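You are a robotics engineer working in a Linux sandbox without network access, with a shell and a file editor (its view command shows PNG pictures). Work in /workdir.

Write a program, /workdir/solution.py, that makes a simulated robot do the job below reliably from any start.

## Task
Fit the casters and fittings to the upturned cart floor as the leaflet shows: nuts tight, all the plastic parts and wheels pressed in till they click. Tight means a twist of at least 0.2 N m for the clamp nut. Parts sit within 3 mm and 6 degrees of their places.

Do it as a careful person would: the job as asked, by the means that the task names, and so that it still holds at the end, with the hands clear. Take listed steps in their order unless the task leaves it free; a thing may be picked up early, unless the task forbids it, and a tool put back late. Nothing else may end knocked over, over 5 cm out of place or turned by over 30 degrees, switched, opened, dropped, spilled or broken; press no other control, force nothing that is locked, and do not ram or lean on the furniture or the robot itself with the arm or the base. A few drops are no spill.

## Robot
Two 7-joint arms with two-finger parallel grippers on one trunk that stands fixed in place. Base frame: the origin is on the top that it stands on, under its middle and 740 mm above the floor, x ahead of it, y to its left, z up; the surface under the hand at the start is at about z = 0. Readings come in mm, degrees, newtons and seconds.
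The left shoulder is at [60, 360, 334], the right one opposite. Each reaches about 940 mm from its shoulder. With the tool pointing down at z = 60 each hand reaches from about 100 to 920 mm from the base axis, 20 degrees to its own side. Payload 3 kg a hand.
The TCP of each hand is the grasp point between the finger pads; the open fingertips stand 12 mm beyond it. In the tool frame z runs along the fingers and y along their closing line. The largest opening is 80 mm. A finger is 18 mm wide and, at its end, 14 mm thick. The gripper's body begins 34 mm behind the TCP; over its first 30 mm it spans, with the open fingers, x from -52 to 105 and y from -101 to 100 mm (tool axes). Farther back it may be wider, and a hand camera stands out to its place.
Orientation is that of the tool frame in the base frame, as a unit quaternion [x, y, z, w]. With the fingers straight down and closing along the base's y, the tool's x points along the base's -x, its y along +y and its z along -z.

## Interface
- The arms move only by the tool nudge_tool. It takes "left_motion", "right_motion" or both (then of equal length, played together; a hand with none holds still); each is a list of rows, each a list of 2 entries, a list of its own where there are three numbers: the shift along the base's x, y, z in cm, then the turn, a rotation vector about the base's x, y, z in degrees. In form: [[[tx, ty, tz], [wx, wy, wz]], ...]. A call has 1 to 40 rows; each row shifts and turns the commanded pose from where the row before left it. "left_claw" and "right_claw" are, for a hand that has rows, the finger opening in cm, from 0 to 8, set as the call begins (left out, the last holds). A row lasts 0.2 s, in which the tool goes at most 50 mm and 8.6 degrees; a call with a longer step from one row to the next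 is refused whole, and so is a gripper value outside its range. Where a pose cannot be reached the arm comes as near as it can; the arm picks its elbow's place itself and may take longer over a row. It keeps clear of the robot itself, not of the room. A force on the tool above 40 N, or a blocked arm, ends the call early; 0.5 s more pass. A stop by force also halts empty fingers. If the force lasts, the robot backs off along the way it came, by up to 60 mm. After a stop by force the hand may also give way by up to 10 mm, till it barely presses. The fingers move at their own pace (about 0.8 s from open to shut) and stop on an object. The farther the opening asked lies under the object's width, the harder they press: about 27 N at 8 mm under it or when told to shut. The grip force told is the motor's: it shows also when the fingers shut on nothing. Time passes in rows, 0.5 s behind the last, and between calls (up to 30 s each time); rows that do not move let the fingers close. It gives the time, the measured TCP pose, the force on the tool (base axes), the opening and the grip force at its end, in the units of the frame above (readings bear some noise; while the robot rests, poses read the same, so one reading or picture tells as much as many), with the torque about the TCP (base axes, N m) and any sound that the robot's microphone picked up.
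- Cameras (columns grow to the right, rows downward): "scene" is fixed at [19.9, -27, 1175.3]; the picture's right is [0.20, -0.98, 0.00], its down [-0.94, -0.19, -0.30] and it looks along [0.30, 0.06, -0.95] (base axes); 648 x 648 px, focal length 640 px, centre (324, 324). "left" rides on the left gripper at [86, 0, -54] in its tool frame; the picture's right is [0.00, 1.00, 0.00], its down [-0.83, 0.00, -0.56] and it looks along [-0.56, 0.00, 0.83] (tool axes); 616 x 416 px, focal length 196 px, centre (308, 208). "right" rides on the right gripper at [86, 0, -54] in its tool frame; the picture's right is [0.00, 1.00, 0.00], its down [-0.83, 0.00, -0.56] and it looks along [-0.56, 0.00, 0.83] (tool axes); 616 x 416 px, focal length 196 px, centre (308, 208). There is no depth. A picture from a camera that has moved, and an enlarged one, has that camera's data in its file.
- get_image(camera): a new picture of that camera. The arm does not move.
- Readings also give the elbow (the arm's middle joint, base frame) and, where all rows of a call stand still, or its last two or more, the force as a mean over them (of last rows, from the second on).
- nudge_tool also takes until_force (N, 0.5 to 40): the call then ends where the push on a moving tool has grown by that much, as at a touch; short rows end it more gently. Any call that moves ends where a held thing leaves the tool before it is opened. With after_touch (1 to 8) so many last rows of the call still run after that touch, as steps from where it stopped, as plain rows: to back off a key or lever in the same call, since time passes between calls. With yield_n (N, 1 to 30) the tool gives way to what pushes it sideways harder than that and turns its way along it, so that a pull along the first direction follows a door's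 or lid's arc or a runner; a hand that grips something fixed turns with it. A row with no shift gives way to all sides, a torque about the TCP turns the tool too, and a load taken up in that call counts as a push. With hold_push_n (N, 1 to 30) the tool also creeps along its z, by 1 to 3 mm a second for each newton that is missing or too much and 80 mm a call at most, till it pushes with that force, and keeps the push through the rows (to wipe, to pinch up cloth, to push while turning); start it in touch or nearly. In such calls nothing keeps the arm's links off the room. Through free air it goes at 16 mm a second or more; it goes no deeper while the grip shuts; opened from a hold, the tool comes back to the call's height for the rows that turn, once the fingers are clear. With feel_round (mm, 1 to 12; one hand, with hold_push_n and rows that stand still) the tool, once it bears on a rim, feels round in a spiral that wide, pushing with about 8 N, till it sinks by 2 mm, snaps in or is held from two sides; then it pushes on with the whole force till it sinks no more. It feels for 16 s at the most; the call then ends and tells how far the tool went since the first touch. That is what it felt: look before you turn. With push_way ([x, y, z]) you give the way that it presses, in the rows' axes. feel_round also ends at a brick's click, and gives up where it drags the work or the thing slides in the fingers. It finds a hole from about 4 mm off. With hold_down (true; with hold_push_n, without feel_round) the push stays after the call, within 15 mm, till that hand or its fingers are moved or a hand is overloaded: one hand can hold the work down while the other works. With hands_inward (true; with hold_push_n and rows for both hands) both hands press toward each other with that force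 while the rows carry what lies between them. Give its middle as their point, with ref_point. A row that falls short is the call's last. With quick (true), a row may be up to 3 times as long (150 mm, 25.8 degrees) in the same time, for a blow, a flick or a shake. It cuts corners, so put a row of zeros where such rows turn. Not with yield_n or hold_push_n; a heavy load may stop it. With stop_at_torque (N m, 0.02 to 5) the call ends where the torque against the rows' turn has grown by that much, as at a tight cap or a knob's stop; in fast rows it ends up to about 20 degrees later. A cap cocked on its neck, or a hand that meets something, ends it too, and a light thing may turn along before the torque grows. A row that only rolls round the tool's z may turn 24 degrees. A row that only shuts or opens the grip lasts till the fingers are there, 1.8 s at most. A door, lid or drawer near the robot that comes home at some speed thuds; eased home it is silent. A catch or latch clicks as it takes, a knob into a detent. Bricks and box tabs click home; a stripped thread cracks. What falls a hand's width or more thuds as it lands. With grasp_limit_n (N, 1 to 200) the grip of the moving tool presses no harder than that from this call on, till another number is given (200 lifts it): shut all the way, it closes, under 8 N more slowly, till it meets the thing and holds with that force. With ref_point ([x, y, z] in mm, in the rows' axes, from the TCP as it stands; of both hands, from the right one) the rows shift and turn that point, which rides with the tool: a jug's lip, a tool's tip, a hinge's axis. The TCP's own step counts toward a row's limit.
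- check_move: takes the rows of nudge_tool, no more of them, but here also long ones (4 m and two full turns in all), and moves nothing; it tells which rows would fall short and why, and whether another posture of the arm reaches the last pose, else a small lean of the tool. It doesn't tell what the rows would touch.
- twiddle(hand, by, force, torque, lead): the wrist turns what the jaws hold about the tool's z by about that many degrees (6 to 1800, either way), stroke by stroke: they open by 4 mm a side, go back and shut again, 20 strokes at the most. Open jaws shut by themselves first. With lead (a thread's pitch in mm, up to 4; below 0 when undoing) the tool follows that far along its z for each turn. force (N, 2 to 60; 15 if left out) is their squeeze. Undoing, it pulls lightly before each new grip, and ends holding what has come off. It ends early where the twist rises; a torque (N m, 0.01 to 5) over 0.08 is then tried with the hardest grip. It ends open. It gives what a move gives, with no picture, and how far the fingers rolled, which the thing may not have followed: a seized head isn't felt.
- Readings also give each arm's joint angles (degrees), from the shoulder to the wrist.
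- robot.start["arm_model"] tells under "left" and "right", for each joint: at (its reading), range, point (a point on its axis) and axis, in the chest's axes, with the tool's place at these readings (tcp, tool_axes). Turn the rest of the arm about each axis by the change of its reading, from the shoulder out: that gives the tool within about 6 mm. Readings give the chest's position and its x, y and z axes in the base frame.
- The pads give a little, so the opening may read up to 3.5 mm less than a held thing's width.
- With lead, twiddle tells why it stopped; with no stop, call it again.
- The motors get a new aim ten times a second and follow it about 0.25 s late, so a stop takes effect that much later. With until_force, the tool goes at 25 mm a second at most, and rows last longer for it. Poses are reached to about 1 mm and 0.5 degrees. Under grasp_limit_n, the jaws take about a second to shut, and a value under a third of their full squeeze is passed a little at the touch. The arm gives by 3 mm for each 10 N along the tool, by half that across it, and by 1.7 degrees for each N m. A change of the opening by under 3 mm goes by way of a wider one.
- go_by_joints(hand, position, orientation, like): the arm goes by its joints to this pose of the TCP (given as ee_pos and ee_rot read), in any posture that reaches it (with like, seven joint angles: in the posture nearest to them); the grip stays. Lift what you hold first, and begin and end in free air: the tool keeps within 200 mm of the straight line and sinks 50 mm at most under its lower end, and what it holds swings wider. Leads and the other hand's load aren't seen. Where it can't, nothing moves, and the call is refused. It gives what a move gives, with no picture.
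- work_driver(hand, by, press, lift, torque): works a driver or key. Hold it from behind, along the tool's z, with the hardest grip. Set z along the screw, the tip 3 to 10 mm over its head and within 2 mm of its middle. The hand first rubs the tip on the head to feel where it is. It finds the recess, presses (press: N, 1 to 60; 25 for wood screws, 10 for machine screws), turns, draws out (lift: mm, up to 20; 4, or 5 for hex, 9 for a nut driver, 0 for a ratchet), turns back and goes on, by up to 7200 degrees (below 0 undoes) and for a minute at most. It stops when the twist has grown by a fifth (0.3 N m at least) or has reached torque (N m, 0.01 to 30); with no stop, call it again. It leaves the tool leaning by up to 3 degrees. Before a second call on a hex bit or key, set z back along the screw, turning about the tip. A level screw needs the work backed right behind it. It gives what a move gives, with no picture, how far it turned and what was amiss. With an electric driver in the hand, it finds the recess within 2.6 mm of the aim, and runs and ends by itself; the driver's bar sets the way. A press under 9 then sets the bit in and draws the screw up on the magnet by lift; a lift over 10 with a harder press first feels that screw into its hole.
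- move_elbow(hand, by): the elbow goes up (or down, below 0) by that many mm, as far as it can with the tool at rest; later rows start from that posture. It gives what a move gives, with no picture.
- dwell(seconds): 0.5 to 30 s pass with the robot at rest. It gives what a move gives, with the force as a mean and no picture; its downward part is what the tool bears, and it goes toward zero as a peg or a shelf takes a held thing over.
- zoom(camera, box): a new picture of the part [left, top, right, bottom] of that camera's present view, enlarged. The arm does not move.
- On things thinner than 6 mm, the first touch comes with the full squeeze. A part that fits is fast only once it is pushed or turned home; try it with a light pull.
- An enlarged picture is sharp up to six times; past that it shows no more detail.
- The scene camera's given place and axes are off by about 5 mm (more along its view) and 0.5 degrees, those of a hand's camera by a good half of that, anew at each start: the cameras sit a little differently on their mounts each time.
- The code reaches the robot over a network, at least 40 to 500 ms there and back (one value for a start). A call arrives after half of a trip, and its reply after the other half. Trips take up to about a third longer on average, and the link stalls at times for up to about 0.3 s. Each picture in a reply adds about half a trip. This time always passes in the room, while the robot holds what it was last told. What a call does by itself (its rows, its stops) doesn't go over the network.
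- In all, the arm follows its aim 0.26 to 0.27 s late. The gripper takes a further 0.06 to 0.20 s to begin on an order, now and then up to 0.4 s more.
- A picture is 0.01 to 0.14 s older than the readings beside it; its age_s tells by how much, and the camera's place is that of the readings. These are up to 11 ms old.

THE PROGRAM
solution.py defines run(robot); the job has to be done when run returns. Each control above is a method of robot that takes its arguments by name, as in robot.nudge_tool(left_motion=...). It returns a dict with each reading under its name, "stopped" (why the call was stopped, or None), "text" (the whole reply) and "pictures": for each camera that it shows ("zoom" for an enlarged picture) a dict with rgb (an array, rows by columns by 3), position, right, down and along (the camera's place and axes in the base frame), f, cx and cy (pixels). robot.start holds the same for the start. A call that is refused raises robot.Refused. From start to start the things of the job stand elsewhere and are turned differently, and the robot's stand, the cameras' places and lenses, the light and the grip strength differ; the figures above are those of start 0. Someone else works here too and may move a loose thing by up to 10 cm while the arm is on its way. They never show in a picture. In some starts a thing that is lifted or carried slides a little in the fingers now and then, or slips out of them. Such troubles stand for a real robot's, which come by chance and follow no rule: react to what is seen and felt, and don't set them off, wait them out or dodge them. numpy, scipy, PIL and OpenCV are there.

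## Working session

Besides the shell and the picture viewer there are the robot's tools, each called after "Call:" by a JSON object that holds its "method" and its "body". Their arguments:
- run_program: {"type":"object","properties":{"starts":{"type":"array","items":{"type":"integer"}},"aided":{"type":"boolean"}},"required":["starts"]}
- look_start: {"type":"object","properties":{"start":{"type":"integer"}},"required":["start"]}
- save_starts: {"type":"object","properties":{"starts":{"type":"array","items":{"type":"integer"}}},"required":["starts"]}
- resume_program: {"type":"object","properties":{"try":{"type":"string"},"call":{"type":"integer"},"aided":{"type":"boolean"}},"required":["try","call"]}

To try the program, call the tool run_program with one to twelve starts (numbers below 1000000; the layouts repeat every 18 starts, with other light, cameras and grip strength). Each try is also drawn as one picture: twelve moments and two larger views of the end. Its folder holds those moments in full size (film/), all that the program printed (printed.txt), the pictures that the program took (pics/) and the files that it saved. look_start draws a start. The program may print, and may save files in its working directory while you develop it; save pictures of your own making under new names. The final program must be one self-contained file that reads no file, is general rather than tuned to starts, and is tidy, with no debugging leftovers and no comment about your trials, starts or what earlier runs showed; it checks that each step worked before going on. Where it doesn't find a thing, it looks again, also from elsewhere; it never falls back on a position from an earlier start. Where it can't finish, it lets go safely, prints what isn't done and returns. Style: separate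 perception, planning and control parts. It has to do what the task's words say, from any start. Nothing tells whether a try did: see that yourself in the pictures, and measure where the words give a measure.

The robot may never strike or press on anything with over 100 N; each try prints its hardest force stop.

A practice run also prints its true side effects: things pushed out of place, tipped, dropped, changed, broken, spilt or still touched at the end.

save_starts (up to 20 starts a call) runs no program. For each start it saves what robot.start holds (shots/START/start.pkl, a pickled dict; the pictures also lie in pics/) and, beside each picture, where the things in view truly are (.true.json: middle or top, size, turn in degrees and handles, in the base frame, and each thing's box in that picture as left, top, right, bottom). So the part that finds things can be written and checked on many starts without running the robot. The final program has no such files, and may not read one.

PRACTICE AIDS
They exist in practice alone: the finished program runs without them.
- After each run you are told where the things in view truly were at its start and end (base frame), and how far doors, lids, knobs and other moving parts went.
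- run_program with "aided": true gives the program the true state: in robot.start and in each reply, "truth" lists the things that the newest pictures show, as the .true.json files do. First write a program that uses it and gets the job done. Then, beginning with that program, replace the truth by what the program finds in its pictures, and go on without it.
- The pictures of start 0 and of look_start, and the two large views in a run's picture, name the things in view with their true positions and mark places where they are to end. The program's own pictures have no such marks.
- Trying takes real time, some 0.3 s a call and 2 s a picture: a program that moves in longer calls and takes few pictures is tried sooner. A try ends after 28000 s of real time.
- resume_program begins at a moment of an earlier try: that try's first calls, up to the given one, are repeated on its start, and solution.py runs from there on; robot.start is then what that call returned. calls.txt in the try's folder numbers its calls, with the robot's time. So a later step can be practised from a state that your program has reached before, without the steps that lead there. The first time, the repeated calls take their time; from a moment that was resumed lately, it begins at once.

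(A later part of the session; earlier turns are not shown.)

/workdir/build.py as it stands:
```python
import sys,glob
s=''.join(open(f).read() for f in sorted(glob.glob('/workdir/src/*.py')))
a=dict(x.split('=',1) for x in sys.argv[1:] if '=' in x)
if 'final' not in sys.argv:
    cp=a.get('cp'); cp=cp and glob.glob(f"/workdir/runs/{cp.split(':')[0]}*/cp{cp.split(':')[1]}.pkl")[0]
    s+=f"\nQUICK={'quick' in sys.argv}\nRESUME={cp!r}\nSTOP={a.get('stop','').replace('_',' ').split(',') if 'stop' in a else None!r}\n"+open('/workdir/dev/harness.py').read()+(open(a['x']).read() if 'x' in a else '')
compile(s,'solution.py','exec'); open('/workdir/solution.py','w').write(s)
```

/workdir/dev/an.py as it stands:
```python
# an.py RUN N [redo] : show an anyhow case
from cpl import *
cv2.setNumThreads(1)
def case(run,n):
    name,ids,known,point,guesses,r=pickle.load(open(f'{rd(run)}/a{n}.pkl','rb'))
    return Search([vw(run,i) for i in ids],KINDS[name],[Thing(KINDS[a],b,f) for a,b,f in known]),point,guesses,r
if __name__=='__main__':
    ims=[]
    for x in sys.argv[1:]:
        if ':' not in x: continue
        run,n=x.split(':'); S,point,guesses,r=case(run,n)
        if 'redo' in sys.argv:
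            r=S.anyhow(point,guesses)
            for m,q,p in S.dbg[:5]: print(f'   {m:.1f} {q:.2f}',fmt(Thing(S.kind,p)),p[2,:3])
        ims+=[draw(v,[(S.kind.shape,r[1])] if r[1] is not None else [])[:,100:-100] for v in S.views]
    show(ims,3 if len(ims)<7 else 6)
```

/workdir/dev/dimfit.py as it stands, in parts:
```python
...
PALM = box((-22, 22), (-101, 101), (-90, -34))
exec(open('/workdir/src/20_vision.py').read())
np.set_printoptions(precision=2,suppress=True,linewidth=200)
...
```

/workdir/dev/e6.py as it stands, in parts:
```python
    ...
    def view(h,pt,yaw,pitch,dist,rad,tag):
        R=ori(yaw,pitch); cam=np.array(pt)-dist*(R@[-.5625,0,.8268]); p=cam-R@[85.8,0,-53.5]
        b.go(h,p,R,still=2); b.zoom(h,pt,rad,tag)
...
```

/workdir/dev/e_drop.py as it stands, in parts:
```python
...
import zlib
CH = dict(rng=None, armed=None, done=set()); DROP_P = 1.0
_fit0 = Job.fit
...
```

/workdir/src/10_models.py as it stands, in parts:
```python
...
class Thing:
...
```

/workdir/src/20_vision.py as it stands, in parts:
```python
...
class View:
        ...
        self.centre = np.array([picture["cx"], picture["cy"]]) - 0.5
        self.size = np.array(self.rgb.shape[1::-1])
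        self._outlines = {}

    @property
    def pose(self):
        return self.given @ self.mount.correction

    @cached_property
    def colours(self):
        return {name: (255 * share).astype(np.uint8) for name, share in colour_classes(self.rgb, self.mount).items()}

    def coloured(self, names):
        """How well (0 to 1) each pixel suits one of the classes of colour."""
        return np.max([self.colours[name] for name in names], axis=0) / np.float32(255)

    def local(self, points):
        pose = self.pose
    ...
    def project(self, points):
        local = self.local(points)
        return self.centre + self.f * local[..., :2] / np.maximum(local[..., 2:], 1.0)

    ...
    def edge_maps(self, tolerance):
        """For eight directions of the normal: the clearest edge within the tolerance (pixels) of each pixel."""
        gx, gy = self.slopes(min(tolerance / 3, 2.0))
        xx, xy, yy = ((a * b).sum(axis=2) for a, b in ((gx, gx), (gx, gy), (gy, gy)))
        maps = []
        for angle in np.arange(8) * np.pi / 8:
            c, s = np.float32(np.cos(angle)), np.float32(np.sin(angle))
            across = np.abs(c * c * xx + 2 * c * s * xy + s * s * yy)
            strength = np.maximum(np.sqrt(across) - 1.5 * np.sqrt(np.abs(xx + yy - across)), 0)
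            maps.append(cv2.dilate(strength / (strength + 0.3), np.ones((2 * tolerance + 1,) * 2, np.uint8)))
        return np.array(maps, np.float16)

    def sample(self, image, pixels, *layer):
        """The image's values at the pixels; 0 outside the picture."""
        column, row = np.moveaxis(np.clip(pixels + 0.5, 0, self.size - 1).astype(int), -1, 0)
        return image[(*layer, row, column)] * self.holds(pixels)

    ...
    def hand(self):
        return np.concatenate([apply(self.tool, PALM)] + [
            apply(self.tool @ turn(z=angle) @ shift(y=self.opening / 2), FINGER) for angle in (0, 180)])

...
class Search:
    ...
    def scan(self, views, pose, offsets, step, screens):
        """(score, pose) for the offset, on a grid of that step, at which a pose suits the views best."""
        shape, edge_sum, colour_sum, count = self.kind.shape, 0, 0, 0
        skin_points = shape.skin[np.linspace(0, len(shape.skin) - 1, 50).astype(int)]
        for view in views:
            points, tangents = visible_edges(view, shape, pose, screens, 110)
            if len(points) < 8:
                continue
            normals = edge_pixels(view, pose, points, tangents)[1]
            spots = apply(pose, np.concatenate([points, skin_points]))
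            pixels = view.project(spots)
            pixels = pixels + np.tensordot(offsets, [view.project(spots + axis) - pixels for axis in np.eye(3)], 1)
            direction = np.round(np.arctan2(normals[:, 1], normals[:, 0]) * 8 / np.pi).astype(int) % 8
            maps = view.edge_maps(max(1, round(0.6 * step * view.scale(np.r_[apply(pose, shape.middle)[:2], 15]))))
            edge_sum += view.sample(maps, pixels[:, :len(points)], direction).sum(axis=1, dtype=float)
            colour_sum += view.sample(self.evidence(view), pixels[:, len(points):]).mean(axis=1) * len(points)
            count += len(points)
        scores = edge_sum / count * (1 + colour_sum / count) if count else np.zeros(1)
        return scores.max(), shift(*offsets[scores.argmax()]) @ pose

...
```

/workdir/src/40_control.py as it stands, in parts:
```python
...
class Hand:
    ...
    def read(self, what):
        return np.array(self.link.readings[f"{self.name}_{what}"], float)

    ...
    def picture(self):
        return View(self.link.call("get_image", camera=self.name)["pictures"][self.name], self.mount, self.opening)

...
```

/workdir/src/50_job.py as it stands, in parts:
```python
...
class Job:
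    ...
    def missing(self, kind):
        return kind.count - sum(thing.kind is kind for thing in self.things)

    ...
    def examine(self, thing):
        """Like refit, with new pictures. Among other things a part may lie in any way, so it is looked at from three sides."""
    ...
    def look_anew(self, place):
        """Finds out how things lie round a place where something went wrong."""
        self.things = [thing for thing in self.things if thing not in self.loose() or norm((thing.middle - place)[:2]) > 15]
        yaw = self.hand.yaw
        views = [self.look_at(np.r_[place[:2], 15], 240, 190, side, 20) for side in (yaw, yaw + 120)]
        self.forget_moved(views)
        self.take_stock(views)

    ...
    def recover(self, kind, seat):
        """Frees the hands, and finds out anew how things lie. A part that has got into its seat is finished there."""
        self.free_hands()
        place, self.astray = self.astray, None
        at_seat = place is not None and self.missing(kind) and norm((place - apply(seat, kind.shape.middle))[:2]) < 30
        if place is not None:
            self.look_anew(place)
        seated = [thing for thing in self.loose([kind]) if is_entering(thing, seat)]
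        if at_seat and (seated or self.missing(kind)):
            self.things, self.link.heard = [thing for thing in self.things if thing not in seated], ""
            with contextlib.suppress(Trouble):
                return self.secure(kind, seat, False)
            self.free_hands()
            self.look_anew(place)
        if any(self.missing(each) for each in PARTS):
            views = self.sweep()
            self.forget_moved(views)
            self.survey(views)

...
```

View /workdir/view/a.png

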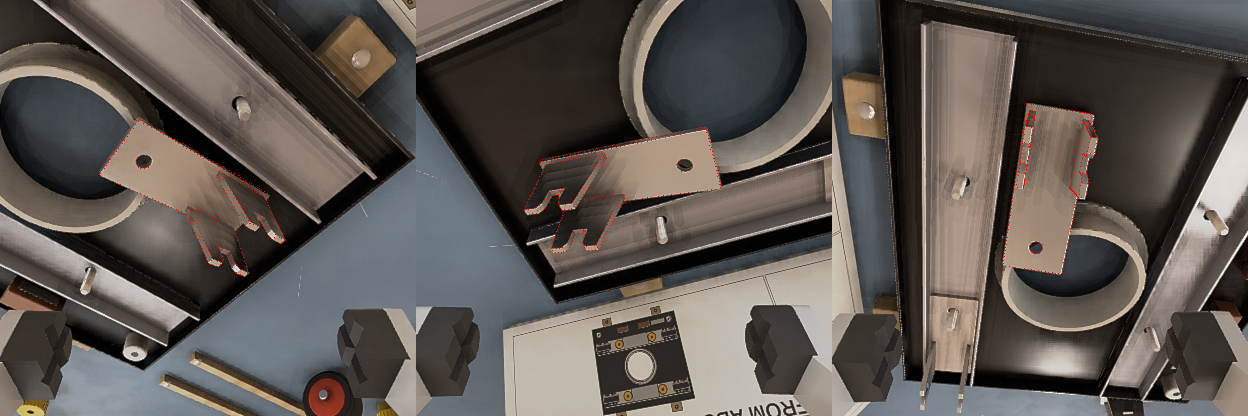

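```bash
cd /workdir && python - <<'E'
def sub(f,a,b,n=1):
    s=open(f).read(); assert s.count(a)>=1,(f,a); s=s.replace(a,b,n); open(f,'w').write(s)
def cut(f,a,b,new):
    s=open(f).read(); i=s.index(a); j=s.index(b,i); open(f,'w').write(s[:i]+new+s[j:])
f='src/20_vision.py'
cut(f,'    def sample(self','    @cached_property\n    def hand(self)','''    def sample(self, image, pixels, layer=0):
        """The image's values at the pixels; 0 outside the picture."""
        (width, height), (column, row) = self.size, ((pixels[..., axis] + 0.5).astype(np.int32) for axis in (0, 1))
        inside = (column > 0) & (column < width) & (row > 0) & (row < height)
        return image.take((layer * height + row) * width + column, mode="clip") * inside

''')
sub(f,"return np.array(maps, np.float16)","return (255 * np.array(maps)).astype(np.uint8)")
sub(f,"direction).sum(axis=1, dtype=float)","direction).sum(axis=1) / 255")
sub(f,'''            pixels = view.project(spots)
            pixels = pixels + np.tensordot(offsets, [view.project(spots + axis) - pixels for axis in np.eye(3)], 1)
''','''            pixels = view.project(spots + np.eye(4, 3)[:, None])
            pixels = np.tensordot(np.c_[offsets, 1 - offsets.sum(axis=1)].astype(np.float32), pixels.astype(np.float32), 1)
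''')
f='src/50_job.py'
sub(f,'''            self.look_anew(place)
        seated =''','''            self.look_anew(place)
        if at_seat and self.missing(kind):
            thing = Thing(kind, seat)
            self.things += [thing] * self.examine(thing)
        seated =''')
E
cd dev && export OMP_NUM_THREADS=1 OPENBLAS_NUM_THREADS=1 && python -m cProfile -s tottime an.py 035:352 redo | head -28 | cut -c1-150
```

```text
= anyhow caster fork q0.44 ('caster fork@[457.   29.9  49.2]L0', array([ 0.06, -0.28,  0.96])) was [460.8  30.2  53.8] cpu 27
   21.8 0.44 caster fork@[457.   29.9  49.2]L0 [ 0.06 -0.28  0.96]
   21.8 0.44 caster fork@[456.9  30.   49.1]L0 [ 0.06 -0.29  0.96]
   21.6 0.44 caster fork@[457.3  29.9  49.5]L0 [ 0.07 -0.27  0.96]
   21.6 0.44 caster fork@[457.1  29.9  49.3]L0 [ 0.09 -0.28  0.96]
   17.6 0.37 caster fork@[456.6  29.3  48.2]L0 [ 0.07 -0.32  0.94]
         7731111 function calls (7640101 primitive calls) in 30.497 seconds

   Ordered by: internal time

   ncalls  tottime  percall  cumtime  percall filename:lineno(function)
     8565    2.816    0.000    5.828    0.001 sol:538(hidden)
    14904    2.796    0.000    6.275    0.000 sol:606(sample)
    14913    2.411    0.000    2.411    0.000 {method 'take' of 'numpy.ndarray' objects}
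   118516    1.887    0.000    1.887    0.000 {method 'reduce' of 'numpy.ufunc' objects}
      477    1.621    0.003    1.621    0.003 {GaussianBlur}
     8565    1.365    0.000   10.267    0.001 sol:624(visible_edges)
    76787    0.960    0.000    1.063    0.000 sol:57(apply)
    37810    0.888    0.000    1.232    0.000 _index_tricks_impl.py:344(__getitem__)
    44712    0.844    0.000    1.068    0.000 sol:608(<genexpr>)
     2484    0.826    0.000   18.097    0.007 sol:781(scan)
    31330    0.786    0.000    2.516    0.000 numeric.py:1556(cross)
   172752    0.769    0.000    0.769    0.000 {method 'astype' of 'numpy.ndarray' objects}
    39966    0.761    0.000    1.194    0.000 sol:521(project)
      948    0.668    0.001    0.668    0.001 {Sobel}
   205706    0.647    0.000    0.995    0.000 numeric.py:1420(normalize_axis_tuple)
     7452    0.477    0.000    0.609    0.000 numeric.py:1002(tensordot)
   102643    0.455    0.000    1.663    0.000 numeric.py:1482(moveaxis)
```

```bash
cd /workdir && sed -i 's/DROP_P = 1.0/DROP_P = 0.5/' dev/e_drop.py && python build.py quick x=dev/e_drop.py
```

```text
(no output)
```

Call:
{"method": "run_program", "body": {"starts": [4,7,10,12,13,17]}}

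```text
start 4: the program ran to its end; ended at 871 s after 527 calls; force stops 0; side effects: none; picture: runs/036_start4/film.png
truly, at the start (base frame, mm): axle rail middle [387.0, 274.0, 7.0], turned 89.0 degrees; axle rail middle [479.0, 232.0, 7.0], turned -99.0 degrees; caster fork middle [195.0, -116.0, 20.0], turned 179.0 degrees; caster fork middle [218.0, 43.0, 20.0], turned 134.0 degrees; caster fork middle [269.0, 357.0, 20.0], turned -132.0 degrees; caster fork middle [173.0, 183.0, 20.0], turned -164.0 degrees; canister ring middle [419.0, -304.0, 14.0], turned -167.0 degrees; door catch middle [351.0, -394.0, 13.0], turned -169.0 degrees; pivot bush middle [189.0, -367.0, 12.0], turned 5.0 degrees; pivot bush middle [514.0, -286.0, 12.0], turned 3.0 degrees; clamp nut middle [437.0, -125.0, 11.0], turned -156.0 degrees; clamp nut middle [375.0, -612.0, 11.0], turned 6.0 degrees; clamp nut middle [202.0, -272.0, 11.0], turned -24.0 degrees; clamp nut middle [146.0, -260.0, 11.0], turned 96.0 degrees; small wheel middle [222.0, -204.0, 25.0], turned -61.0 degrees; small wheel middle [336.0, -474.0, 25.0], turned 142.0 degrees
truly, at the end (base frame, mm): axle rail middle [353.0, -103.0, 24.0], turned -90.0 degrees; axle rail middle [502.0, -103.0, 24.0], turned -90.0 degrees; caster fork middle [195.0, -116.0, 20.0], turned 179.0 degrees; caster fork middle [502.0, -19.0, 39.0], turned 0.0 degrees; caster fork middle [269.0, 357.0, 20.0], turned -132.0 degrees; caster fork middle [173.0, 183.0, 20.0], turned -164.0 degrees; canister ring middle [427.0, -104.0, 23.0], turned -150.0 degrees; door catch middle [309.0, -140.0, 20.0], turned 90.0 degrees; door catch middle [309.0, -68.0, 20.0], turned 90.0 degrees; pivot bush middle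 [309.0, 16.0, 19.0], turned 79.0 degrees; clamp nut middle [570.0, 184.0, 11.0], turned -111.0 degrees; clamp nut middle [375.0, -612.0, 11.0], turned 6.0 degrees; clamp nut middle [202.0, -272.0, 11.0], turned -24.0 degrees; clamp nut middle [146.0, -260.0, 11.0], turned 96.0 degrees; small wheel middle [222.0, -204.0, 25.0], turned -61.0 degrees; small wheel middle [634.0, -419.0, 25.0], turned 62.0 degrees
Trying again: forced drop.
Trying again: forced drop.
Trying again: forced drop.
Trying again: forced drop.
EXC TypeError("can't multiply sequence by non-int of type 'numpy.bool'")
fitted 7 calls 527 sim 871 real 899 cpu 216 rss 384

start 7: the program ran to its end; ended at 917 s after 558 calls; force stops 0; side effects: none; picture: runs/036_start7/film.png
truly, at the start (base frame, mm): axle rail middle [373.0, 426.0, 7.0], turned -88.0 degrees; axle rail middle [493.0, 380.0, 7.0], turned -83.0 degrees; caster fork middle [210.0, 188.0, 20.0], turned -163.0 degrees; caster fork middle [259.0, 345.0, 20.0], turned -156.0 degrees; caster fork middle [256.0, 446.0, 20.0], turned -92.0 degrees; caster fork middle [275.0, 584.0, 20.0], turned 108.0 degrees; canister ring middle [446.0, -140.0, 14.0], turned -100.0 degrees; door catch middle [594.0, -375.0, 13.0], turned 115.0 degrees; door catch middle [584.0, -179.0, 13.0], turned -118.0 degrees; pivot bush middle [544.0, -123.0, 12.0], turned 163.0 degrees; pivot bush middle [312.0, -237.0, 12.0], turned -99.0 degrees; clamp nut middle [173.0, -253.0, 11.0], turned 105.0 degrees; clamp nut middle [178.0, -185.0, 11.0], turned -4.0 degrees; clamp nut middle [345.0, -111.0, 11.0], turned -20.0 degrees; clamp nut middle [442.0, -346.0, 11.0], turned -74.0 degrees; small wheel middle [374.0, -301.0, 25.0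], turned -141.0 degrees
truly, at the end (base frame, mm): axle rail middle [352.0, 95.0, 24.0], turned 91.0 degrees; axle rail middle [503.0, 97.0, 24.0], turned -90.0 degrees; caster fork middle [210.0, 188.0, 20.0], turned -163.0 degrees; caster fork middle [259.0, 345.0, 20.0], turned -156.0 degrees; caster fork middle [256.0, 446.0, 20.0], turned -92.0 degrees; caster fork middle [503.0, 181.0, 39.0], turned -1.0 degrees; canister ring middle [427.0, 96.0, 23.0], turned -120.0 degrees; door catch middle [309.0, 60.0, 20.0], turned -90.0 degrees; door catch middle [309.0, 132.0, 20.0], turned -90.0 degrees; pivot bush middle [309.0, 216.0, 19.0], turned -76.0 degrees; pivot bush middle [309.0, -24.0, 19.0], turned -98.0 degrees; clamp nut middle [173.0, -253.0, 11.0], turned 105.0 degrees; clamp nut middle [178.0, -185.0, 11.0], turned -4.0 degrees; clamp nut middle [345.0, -111.0, 11.0], turned -20.0 degrees; clamp nut middle [442.0, -346.0, 11.0], turned -74.0 degrees; small wheel middle [374.0, -301.0, 25.0], turned -141.0 degrees
Trying again: forced drop.
Trying again: forced drop.
Trying again: the door catch is not in the fingers.
Trying again: the door catch is not where it was.
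Trying again: forced drop.
Trying again: forced drop.
EXC TypeError("can't multiply sequence by non-int of type 'numpy.bool'")
fitted 7 calls 558 sim 917 real 978 cpu 251 rss 373

start 10: the program ran to its end; ended at 621 s after 303 calls; force stops 0; side effects: none; picture: runs/036_start10/film.png
truly, at the start (base frame, mm): axle rail middle [415.0, 411.0, 7.0], turned -90.0 degrees; axle rail middle [519.0, 472.0, 7.0], turned -97.0 degrees; caster fork middle [267.0, 90.0, 20.0], turned 37.0 degrees; caster fork middle [285.0, 358.0, 20.0], turned -121.0 degrees; caster fork middle [310.0, 462.0, 20.0], turned 3.0 degrees; caster fork middle [307.0, 572.0, 20.0], turned -92.0 degrees; canister ring middle [436.0, -107.0, 14.0], turned -169.0 degrees; door catch middle [185.0, 5.0, 13.0], turned 170.0 degrees; door catch middle [669.0, -226.0, 13.0], turned 71.0 degrees; pivot bush middle [466.0, -336.0, 12.0], turned 147.0 degrees; pivot bush middle [561.0, -51.0, 12.0], turned -11.0 degrees; clamp nut middle [597.0, -177.0, 11.0], turned -68.0 degrees; clamp nut middle [333.0, -317.0, 11.0], turned 37.0 degrees; clamp nut middle [115.0, -226.0, 11.0], turned -36.0 degrees; clamp nut middle [350.0, -216.0, 11.0], turned -10.0 degrees; small wheel middle [192.0, -166.0, 25.0], turned -138.0 degrees
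truly, at the end (base frame, mm): axle rail middle [415.0, 411.0, 7.0], turned -90.0 degrees; axle rail middle [519.0, 472.0, 7.0], turned -97.0 degrees; caster fork middle [267.0, 90.0, 20.0], turned 37.0 degrees; caster fork middle [285.0, 358.0, 20.0], turned -121.0 degrees; caster fork middle [310.0, 462.0, 20.0], turned 3.0 degrees; caster fork middle [307.0, 572.0, 20.0], turned -92.0 degrees; canister ring middle [427.0, 96.0, 23.0], turned 156.0 degrees; door catch middle [309.0, 60.0, 20.0], turned 90.0 degrees; door catch middle [309.0, 132.0, 20.0], turned -90.0 degrees; pivot bush middle [315.0, 204.0, 26.0], turned -151.0 degrees; clamp nut middle [597.0, -177.0, 11.0], turned -68.0 degrees; clamp nut middle [333.0, -317.0, 11.0], turned 37.0 degrees; clamp nut middle [115.0, -226.0, 11.0], turned -36.0 degrees; clamp nut middle [350.0, -216.0, 11.0], turned -10.0 degrees; small wheel middle [192.0, -166.0, 25.0], turned -138.0 degrees; small wheel middle [331.0, -145.0, 25.0], turned -117.0 degrees
Trying again: the ring is not where it was.
Trying again: forced drop.
Trying again: forced drop.
EXC TypeError("can't multiply sequence by non-int of type 'numpy.bool'")
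fitted 3 calls 303 sim 620 real 606 cpu 115 rss 362

start 12: the program ran to its end; ended at 2113 s after 1098 calls; force stops 1, the hardest at 40 N; side effects: none; picture: runs/036_start12/film.png
truly, at the start (base frame, mm): axle rail middle [346.0, 272.0, 7.0], turned 70.0 degrees; axle rail middle [462.0, 146.0, 7.0], turned -90.0 degrees; caster fork middle [120.0, -13.0, 20.0], turned -162.0 degrees; caster fork middle [550.0, 222.0, 20.0], turned 31.0 degrees; caster fork middle [161.0, 275.0, 20.0], turned -173.0 degrees; caster fork middle [234.0, 73.0, 20.0], turned 153.0 degrees; canister ring middle [444.0, -319.0, 14.0], turned -160.0 degrees; door catch middle [585.0, -366.0, 13.0], turned -133.0 degrees; door catch middle [598.0, -450.0, 13.0], turned 0.0 degrees; pivot bush middle [345.0, -333.0, 12.0], turned -12.0 degrees; pivot bush middle [187.0, -347.0, 12.0], turned 110.0 degrees; clamp nut middle [194.0, -168.0, 11.0], turned -113.0 degrees; clamp nut middle [539.0, -315.0, 11.0], turned 1.0 degrees; clamp nut middle [361.0, -599.0, 11.0], turned -38.0 degrees; clamp nut middle [193.0, -248.0, 11.0], turned -140.0 degrees; small wheel middle [306.0, -265.0, 25.0], turned -114.0 degrees
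truly, at the end (base frame, mm): axle rail middle [353.0, -103.0, 24.0], turned -90.0 degrees; axle rail middle [503.0, -105.0, 24.0], turned -90.0 degrees; caster fork middle [120.0, -13.0, 20.0], turned -162.0 degrees; caster fork middle [550.0, 222.0, 20.0], turned 31.0 degrees; caster fork middle [161.0, 275.0, 20.0], turned -173.0 degrees; caster fork middle [503.0, -4.0, 47.0], turned 0.0 degrees; canister ring middle [427.0, -104.0, 23.0], turned -150.0 degrees; door catch middle [309.0, -68.0, 20.0], turned 90.0 degrees; door catch middle [309.0, -140.0, 20.0], turned 90.0 degrees; pivot bush middle [309.0, 16.0, 19.0], turned 44.0 degrees; pivot bush middle [309.0, -224.0, 19.0], turned 81.0 degrees; clamp nut middle [194.0, -168.0, 11.0], turned -113.0 degrees; clamp nut middle [539.0, -315.0, 11.0], turned 1.0 degrees; clamp nut middle [193.0, -248.0, 11.0], turned -140.0 degrees; small wheel middle [306.0, -265.0, 25.0], turned -114.0 degrees; small wheel middle [213.0, -80.0, 25.0], turned -122.0 degrees
Trying again: forced drop.
Trying again: the door catch is not where it was.
Trying again: forced drop.
Trying again: forced drop.
Trying again: the left hand didn't get there: stopped in row 3 (left hand).
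Trying again: the axle rail is stuck.
Trying again: forced drop.
Trying again: forced drop.
EXC TypeError("can't multiply sequence by non-int of type 'numpy.bool'")
fitted 7 calls 1098 sim 2113 real 1939 cpu 543 rss 464

start 13: the program ran to its end; ended at 2267 s after 1105 calls; force stops 0; side effects: none; picture: runs/036_start13/film.png
truly, at the start (base frame, mm): axle rail middle [399.0, 396.0, 7.0], turned -92.0 degrees; axle rail middle [497.0, 412.0, 7.0], turned -104.0 degrees; caster fork middle [363.0, 595.0, 20.0], turned -116.0 degrees; caster fork middle [162.0, 149.0, 20.0], turned 100.0 degrees; caster fork middle [240.0, 329.0, 20.0], turned 59.0 degrees; caster fork middle [244.0, 486.0, 20.0], turned -154.0 degrees; canister ring middle [449.0, -105.0, 14.0], turned -103.0 degrees; door catch middle [616.0, -185.0, 13.0], turned 35.0 degrees; pivot bush middle [348.0, -56.0, 12.0], turned 38.0 degrees; pivot bush middle [344.0, -242.0, 12.0], turned -62.0 degrees; clamp nut middle [583.0, -308.0, 11.0], turned 59.0 degrees; clamp nut middle [341.0, -193.0, 11.0], turned 11.0 degrees; clamp nut middle [206.0, -151.0, 11.0], turned 10.0 degrees; clamp nut middle [221.0, -369.0, 11.0], turned 123.0 degrees; small wheel middle [262.0, -61.0, 25.0], turned 176.0 degrees; small wheel middle [116.0, -53.0, 25.0], turned -13.0 degrees
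truly, at the end (base frame, mm): axle rail middle [352.0, 97.0, 24.0], turned 90.0 degrees; axle rail middle [502.0, 96.0, 24.0], turned 90.0 degrees; caster fork middle [502.0, 181.0, 39.0], turned 0.0 degrees; caster fork middle [502.0, 10.0, 39.0], turned -180.0 degrees; caster fork middle [352.0, 182.0, 39.0], turned 0.0 degrees; caster fork middle [352.0, 11.0, 39.0], turned 180.0 degrees; canister ring middle [427.0, 96.0, 23.0], turned -119.0 degrees; door catch middle [309.0, 60.0, 20.0], turned 90.0 degrees; door catch middle [309.0, 132.0, 20.0], turned 90.0 degrees; pivot bush middle [309.0, 216.0, 19.0], turned -65.0 degrees; pivot bush middle [309.0, -24.0, 19.0], turned 32.0 degrees; clamp nut middle [352.0, 41.0, 39.0], turned 37.0 degrees; clamp nut middle [502.0, 151.0, 33.0], turned -62.0 degrees; clamp nut middle [502.0, 41.0, 39.0], turned -128.0 degrees; clamp nut middle [352.0, 151.0, 39.0], turned -68.0 degrees; small wheel middle [502.0, 205.0, 51.0], turned -180.0 degrees
Trying again: forced drop.
Trying again: forced drop.
Trying again: forced drop.
Trying again: forced drop.
Trying again: forced drop.
Trying again: the right hand finds no way.
Trying again: forced drop.
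EXC TypeError("can't multiply sequence by non-int of type 'numpy.bool'")
fitted 18 calls 1105 sim 2266 real 1954 cpu 406 rss 531

start 17: the program ran to its end; ended at 1187 s after 584 calls; force stops 0; side effects: none; picture: runs/036_start17/film.png
truly, at the start (base frame, mm): axle rail middle [418.0, 177.0, 7.0], turned 99.0 degrees; axle rail middle [508.0, 290.0, 7.0], turned -89.0 degrees; caster fork middle [235.0, -131.0, 20.0], turned 112.0 degrees; caster fork middle [296.0, 92.0, 20.0], turned -9.0 degrees; caster fork middle [184.0, 258.0, 20.0], turned -99.0 degrees; canister ring middle [477.0, -330.0, 14.0], turned -99.0 degrees; door catch middle [493.0, -596.0, 13.0], turned -102.0 degrees; door catch middle [463.0, -400.0, 8.0], turned 157.0 degrees; pivot bush middle [616.0, -433.0, 12.0], turned 116.0 degrees; pivot bush middle [334.0, -470.0, 9.0], turned -57.0 degrees; clamp nut middle [246.0, -253.0, 11.0], turned 16.0 degrees; clamp nut middle [181.0, -198.0, 11.0], turned -63.0 degrees; clamp nut middle [370.0, -347.0, 11.0], turned -35.0 degrees; clamp nut middle [567.0, -399.0, 11.0], turned -96.0 degrees; small wheel middle [432.0, -133.0, 25.0], turned 109.0 degrees; small wheel middle [353.0, -621.0, 25.0], turned -37.0 degrees
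truly, at the end (base frame, mm): axle rail middle [352.0, -104.0, 24.0], turned 90.0 degrees; axle rail middle [502.0, -103.0, 24.0], turned -90.0 degrees; caster fork middle [194.0, -71.0, 20.0], turned 74.0 degrees; caster fork middle [501.0, -19.0, 39.0], turned 0.0 degrees; caster fork middle [184.0, 258.0, 20.0], turned -99.0 degrees; caster fork middle [344.0, 365.0, 20.0], turned 114.0 degrees; canister ring middle [427.0, -104.0, 23.0], turned -113.0 degrees; door catch middle [309.0, -68.0, 20.0], turned -90.0 degrees; door catch middle [309.0, -140.0, 20.0], turned -90.0 degrees; pivot bush middle [309.0, 16.0, 19.0], turned -108.0 degrees; pivot bush middle [309.0, -224.0, 19.0], turned -30.0 degrees; clamp nut middle [246.0, -253.0, 11.0], turned 16.0 degrees; clamp nut middle [181.0, -198.0, 11.0], turned -63.0 degrees; clamp nut middle [370.0, -347.0, 11.0], turned -35.0 degrees; clamp nut middle [567.0, -399.0, 11.0], turned -96.0 degrees; small wheel middle [622.0, -582.0, 25.0], turned -90.0 degrees
Trying again: forced drop.
Trying again: forced drop.
Trying again: forced drop.
EXC TypeError("can't multiply sequence by non-int of type 'numpy.bool'")
fitted 7 calls 584 sim 1186 real 1097 cpu 277 rss 562
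```

```bash
ls /workdir/runs | tail -7
```

```text
035_start2
036_start10
036_start12
036_start13
036_start17
036_start4
036_start7
```

```bash
cd /workdir && python - <<'E'
def sub(f,a,b,n=1):
    s=open(f).read(); assert s.count(a)>=1,(f,a); s=s.replace(a,b,n); open(f,'w').write(s)
sub('src/50_job.py','''        if at_seat and self.missing(kind):
            thing = Thing(kind, seat)
            self.things += [thing] * self.examine(thing)
''','''        if at_seat and self.missing(kind) and self.examine(thing := Thing(kind, seat)):
            self.things.append(thing)
''')
E
cat > S <<'E'
#!/bin/bash
# story of a run: only the decisions
/workdir/L "$@" | grep -E "DROP|TROUBLE|anyhow|find_parts|> (set_aside|press|survey)|EXC|Error|40 N|REFUSED|left the tool" | grep -v -E "! (insert|press|look_at|tighten|unload|examine)|TROUBLE forced" | sed -E 's/(axle|caster|door|pivot|clamp) //g; s/array//; s/,\([-0-9., ]* y[-0-9.]* p[-0-9.]*\)$//; s/ to\(.*//; s/\.[0-9]([] ])/\1/g'
E
for s in 4 7 10 17; do echo "== $s"; W=170 ./S 036_start$s/ 2>/dev/null || true; done 2>&1 | head -5; sed -i 's|/workdir/runs/\$1\*/log.txt|$(ls -d /workdir/runs/$1* \| head -1)/log.txt|' L; for s in 4 7 10 17; do echo "== $s"; W=170 ./S 036_start$s 40; done
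```

```text
== 4
== 7
== 10
== 17
== 4
[50 t78] > survey .
[50 t78] = find_parts rail 2 [[0.77,rail@[479 233. 6]L0],[0.75,rail@[388 274 6]L0]]
[50 t78] = find_parts ring 1 [[0.76,ring@[ 418 -302 14. ]L0],[0.08,ring@[247 8 14. ]L1]]
[50 t78] = find_parts fork 4 [[0.66,fork@[172 183 19]L0],[0.66,fork@[216 43 19]L0],[0.61,fork@[268 356 19]L0],[0.56,f
[50 t78] = find_parts wheel 4 [[0.65,wheel@[ 500 -621 24]L0],[0.60,wheel@[ 221 -202 24]L0],[0.59,wheel@[ 335 -473. 24]L0],[0.54,wheel@[ 633 -418 24]
[50 t78] = find_parts nut 4 [[0.77,nut@[ 436 -124 10]L0],[0.57,nut@[ 374 -611 10]L0],[0.55,nut@[ 200 -270 10]L0],[0.53,nut
[50 t78] = find_parts catch 2 [[0.55,catch@[ 350 -393 12]L0],[0.54,catch@[ 115 -532 12]L0]]
[50 t78] = find_parts bush 2 [[0.83,bush@[ 513 -284 11]L0],[0.64,bush@[ 188 -366 11]L0],[0.14,bush@[ 779 -640. 9. ]L2]]
[50 t78] > set_aside nut@[ 436 -124 10]L0,<left c12 w26 p3.5,6 o0
[98 t163] DROP hover (ring, 0) (457.8,-73.4,56 y-45 p-0.2)
[112 t180] = find_parts ring 1 [[0.75,ring@[ 425 -104 31. ]L0],[0.06,ring@[340 -96 31. ]L0]]
[127 t216] = anyhow ring q0.79 (ring@[ 427 -103 23]L0, ([-0. , 0.01, 1. ])) was [ 425 -104 31. ] cpu 12
[127 t216] > press ring
[167 t286] > set_aside catch@[ 115 -532 12]L0,<right c30 w38 p6.0,6 o0
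[252 t409] > press bush
[288 t458] > press bush
[318 t509] DROP hover (rail, 0) (502.6,-148.1,67 y-89 p0.1)
[331 t525] = find_parts rail 1 [[0.58,rail@[ 510 -120 23]L0]]
[344 t553] = anyhow rail q0.61 (rail@[ 501 -105 40]L0, ([0.05, 0.02, 1. ])) was [ 510 -120 23] cpu 13
[369 t604] > press rail
[393 t641] DROP travel (rail, 1) (350.6,-55.9,83 y-67 p-0.1)
[406 t657] = find_parts rail 1 [[0.60,rail@[373. -42 23]L0],[0.29,rail@[393 -19 6]L0]]
[419 t686] = anyhow rail q0.68 (rail@[368 -45 43. ]L0, ([-0.08, 0.21, 0.98])) was [373. -42 23] cpu 14
[419 t686] > set_aside rail@[368 -45 43. ]L0,<left c7 w42 p6.0,6 o0
[447 t742] = find_parts rail 1 [[0.72,rail@[433 149 6]L0]]
[501 t827] DROP settled (fork, 0) (501.8,-3.8,73 y90 p-5.1)
[514 t843] = find_parts fork 1 []
[527 t871] = anyhow fork q0.03 (fork@[502. -18 38]L0, ([ 0., -0., 1.])) was [502 -17 38] cpu 26
[527 t871] PRINT EXC TypeError("cant multiply sequence by non-int of type numpy.bool")
== 7
[49 t74] > survey .
[49 t74] = find_parts rail 2 [[0.74,rail@[374 425 6]L0],[0.73,rail@[494 380 6]L0]]
[49 t74] = find_parts ring 1 [[0.80,ring@[ 446 -140 14. ]L0],[0.09,ring@[245 198 14. ]L0]]
[49 t74] = find_parts fork 4 [[0.66,fork@[275 583 19]L0],[0.64,fork@[256 446 19]L0],[0.64,fork@[209 188. 19]L0],[0.62,f
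[49 t74] = find_parts wheel 4 [[0.67,wheel@[183. 30 24]L0],[0.64,wheel@[ 301 -400 24]L0],[0.62,wheel@[ 374 -301. 24]L0],[0.60,wheel@[ 444 -418 24]L0],
[49 t74] = find_parts nut 4 [[0.73,nut@[ 441 -345 10]L0],[0.69,nut@[ 344 -110 10]L0],[0.62,nut@[ 177. -184 10]L0],[0.60,nut@
[49 t74] = find_parts catch 2 [[0.60,catch@[ 594 -374 12]L0],[0.59,catch@[ 584 -179. 12]L0]]
[49 t74] = find_parts bush 2 [[0.85,bush@[ 543 -123 11]L0],[0.51,bush@[ 311 -237 11]L0],[0.07,bush@[ 405 -232 25. ]L2]]
[70 t125] DROP travel (ring, 0) (472.3,43.2,86 y-55 p-0.2)
[83 t142] = find_parts ring 1 [[0.82,ring@[440 17 31. ]L0]]
[96 t166] = anyhow ring q0.77 (ring@[440 17 30]L0, ([0., 0., 1.])) was [440 17 31. ] cpu 11
[148 t244] DROP hover (catch, 0) (309.0,131.7,56 y-0 p0.1)
[162 t261] = find_parts fork 1 [[0.25,fork@[275 582 19]L0],[0.22,fork@[324. 694 19]L0]]
[168 t281] = find_parts catch 1 [[0.68,catch@[307 131 29]L0]]
[182 t307] = anyhow catch q0.57 (catch@[307 130 27]L0, ([ 0.01, -0.04, 1. ])) was [307 131 29] cpu 15
[198 t339] ! fit TROUBLE the catch is not in the fingers
[209 t358] = find_parts catch 1 [[0.57,catch@[300 137 25]L2]]
[221 t380] = anyhow catch q0.82 (catch@[303 136 25]L2, ([ 0.05, -0.76, 0.64])) was [300 137 25] cpu 16
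[221 t380] > set_aside catch@[303 136 25]L2,<right c9 w40 p6.0,6 o0
[250 t443] = find_parts catch 1 [[0.60,catch@[ 618 -377 8]L2]]
[250 t443] > set_aside catch@[ 583 -179 12]L0,<right c1 w16 p6.0,6 o0
[256 t454] ! set_aside TROUBLE the catch is not where it was
[267 t467] = find_parts catch 1 [[0.67,catch@[ 567 -238 12]L0]]
[300 t520] > set_aside catch@[ 619. -377 8]L2,<right c40 w38 p6.0,6 o0
[378 t634] > press bush
[412 t678] > press bush
[449 t733] > press rail
[483 t780] DROP hover (rail, 1) (332.5,96.3,67 y-90 p-0.1)
[496 t795] = find_parts rail 1 [[0.84,rail@[352 95 23]L0]]
[509 t826] = anyhow rail q0.78 (rail@[351 95 23. ]L0, ([-0. , 0.02, 1. ])) was [352 95 23] cpu 14
[509 t826] > press rail
[532 t875] DROP hover (fork, 0) (501.9,196.9,85 y-90 p25.1)
[545 t892] = find_parts fork 1 []
[558 t917] = anyhow fork q0.09 (fork@[497 204 39]L4, ([ 0.38, 0.79, -0.49])) was [502 182. 38] cpu 27
[558 t917] PRINT EXC TypeError("cant multiply sequence by non-int of type numpy.bool")
== 10
[49 t100] > survey .
[49 t100] = find_parts rail 2 [[0.73,rail@[416 409 6]L0],[0.69,rail@[519 470 6]L0]]
[49 t100] = find_parts ring 1 [[0.79,ring@[ 434 -107 14. ]L0],[0.09,ring@[312. 546 14. ]L0]]
[49 t100] = find_parts fork 4 [[0.63,fork@[309. 461 19]L0],[0.60,fork@[306 571 19]L0],[0.57,fork@[284 357 19]L0],[0.54,
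[49 t100] = find_parts wheel 4 [[0.63,wheel@[ 347 -398 24]L0],[0.62,wheel@[ 192 -167. 24]L0],[0.61,wheel@[ 330 -145 24]L0],[0.60,wheel@[ 279. -249 24]
[49 t100] = find_parts nut 4 [[0.69,nut@[ 331 -317 10]L0],[0.65,nut@[ 348 -216 10]L0],[0.63,nut@[ 596 -177 10]L0],[0.54,nu
[49 t100] = find_parts catch 2 [[0.58,catch@[ 669 -227 12]L0],[0.52,catch@[184 3 12]L0]]
[49 t100] = find_parts bush 2 [[0.78,bush@[ 465 -337 11]L0],[0.66,bush@[559 -52 11]L0],[0.15,bush@[ 781 -437 9. ]L2]]
[55 t136] ! fit TROUBLE the ring is not where it was
[64 t151] = find_parts ring 1 [[0.80,ring@[ 501 -129 14. ]L0]]
[139 t301] DROP travel (catch, 1) (219.6,22.6,84 y56 p-0.1)
[152 t322] = find_parts catch 1 [[0.57,catch@[235 44 8]L2]]
[152 t322] > set_aside catch@[235 44 8]L2,<right c29 w38 p2.0,6 o0
[179 t384] > set_aside catch@[ 624. -380. 8]L2,<right c30 w38 p6.0,6 o0
[262 t537] DROP hover (bush, 0) (308.2,217.3,62 y-30 p10.4)
[276 t560] = find_parts bush 1 [[0.06,bush@[465 654. 9. ]L2],[0.06,bush@[358. 642. 9.]L2]]
[303 t620] = anyhow bush q0.67 (bush@[314 203 26]L2, ([0.24, 0.97, 0.05])) was [308 215 18] cpu 9
[303 t620] PRINT EXC TypeError("cant multiply sequence by non-int of type numpy.bool")
== 17
[49 t94] > survey .
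[49 t94] = find_parts rail 2 [[0.76,rail@[508 290 6]L0],[0.70,rail@[419 177 6]L0]]
[49 t94] = find_parts ring 1 [[0.78,ring@[ 476 -329 14. ]L0],[0.12,ring@[ 247 -157 14. ]L1]]
[49 t94] = find_parts fork 4 [[0.62,fork@[295 92 19]L0],[0.61,fork@[ 234 -130 19]L0],[0.59,fork@[343 366 19]L0],[0.57,caster
[49 t94] = find_parts wheel 4 [[0.71,wheel@[ 171 -457 24]L0],[0.69,wheel@[ 352 -620 24]L0],[0.63,wheel@[ 277 -559 24]L0],[0.55,wheel@[ 431 -132 24.9
[49 t94] = find_parts nut 4 [[0.76,nut@[ 566 -398 10]L0],[0.67,nut@[ 369 -346 10]L0],[0.67,nut@[ 244 -252 10]L0],[0.65,nut
[49 t94] = find_parts catch 2 [[0.59,catch@[ 493 -595 12]L0],[0.57,catch@[ 466. -390 8]L2]]
[49 t94] = find_parts bush 2 [[0.86,bush@[ 615 -433 11]L0],[0.68,bush@[ 333 -470 9. ]L2],[0.18,bush@[ 782 -533 8]L1]]
[49 t94] > set_aside wheel@[ 431 -132 24]L0,<right c6 w21 p6.0,6 o0
[138 t279] > set_aside catch@[ 466. -390 8]L2,<right c8 w38 p6.0,6 o0
[144 t302] > set_aside catch@[ 462 -399 8]L2,<right c9 w38 p6.0,6 o0
[177 t368] > set_aside catch@[ 428. -577 8]L2,<right c32 w38 p6.0,6 o0
[219 t438] DROP hover (catch, 1) (311.5,-141.4,56 y-0 p19.8)
[233 t460] = find_parts fork 1 [[0.71,fork@[193 -70 19]L0],[0.53,fork@[206 -77 19]L4]]
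[233 t460] = find_parts catch 1 [[0.90,catch@[ 308 -140 29]L0]]
[248 t514] = anyhow catch q0.67 (catch@[ 307 -139 25]L0, ([-0.01, 0.38, 0.93])) was [ 308 -140 29] cpu 15
[248 t514] > set_aside catch@[ 307 -139 25]L0,<left c6 w38 p6.0,6 o0
[254 t539] > set_aside catch@[ 314 -140 25]L0,<left c6 w38 p6.0,6 o0
[283 t588] = find_parts catch 1 [[0.66,catch@[ 469 -337. 12]L0]]
[347 t709] > press bush
[352 t717] > set_aside bush@[ 333 -470 9. ]L2,<right c16 w18 p6.0,6 o0
[382 t796] > set_aside bush@[ 427 -577 9. ]L2,<right c29 w18 p6.0,6 o0
[442 t911] > press bush
[479 t981] > press rail
[503 t1017] DROP hover (rail, 1) (333.0,-102.8,66 y-90 p-0.1)
[516 t1036] = find_parts rail 1 [[0.78,rail@[ 353 -103 23]L0],[0.21,rail@[418 20 6]L0]]
[529 t1071] = anyhow rail q0.76 (rail@[ 351 -103 23]L0, ([-0. , -0.01, 1. ])) was [ 353 -103 23] cpu 12
[529 t1071] > press rail
[558 t1133] DROP hover (fork, 0) (501.1,-3.4,83 y89 p-4.9)
[571 t1153] = find_parts fork 1 []
[584 t1186] = anyhow fork q0.03 (fork@[501 -18 38]L0, ([ 0., -0., 1.])) was [501 -17 38] cpu 22
[584 t1186] PRINT EXC TypeError("cant multiply sequence by non-int of type numpy.bool")
```

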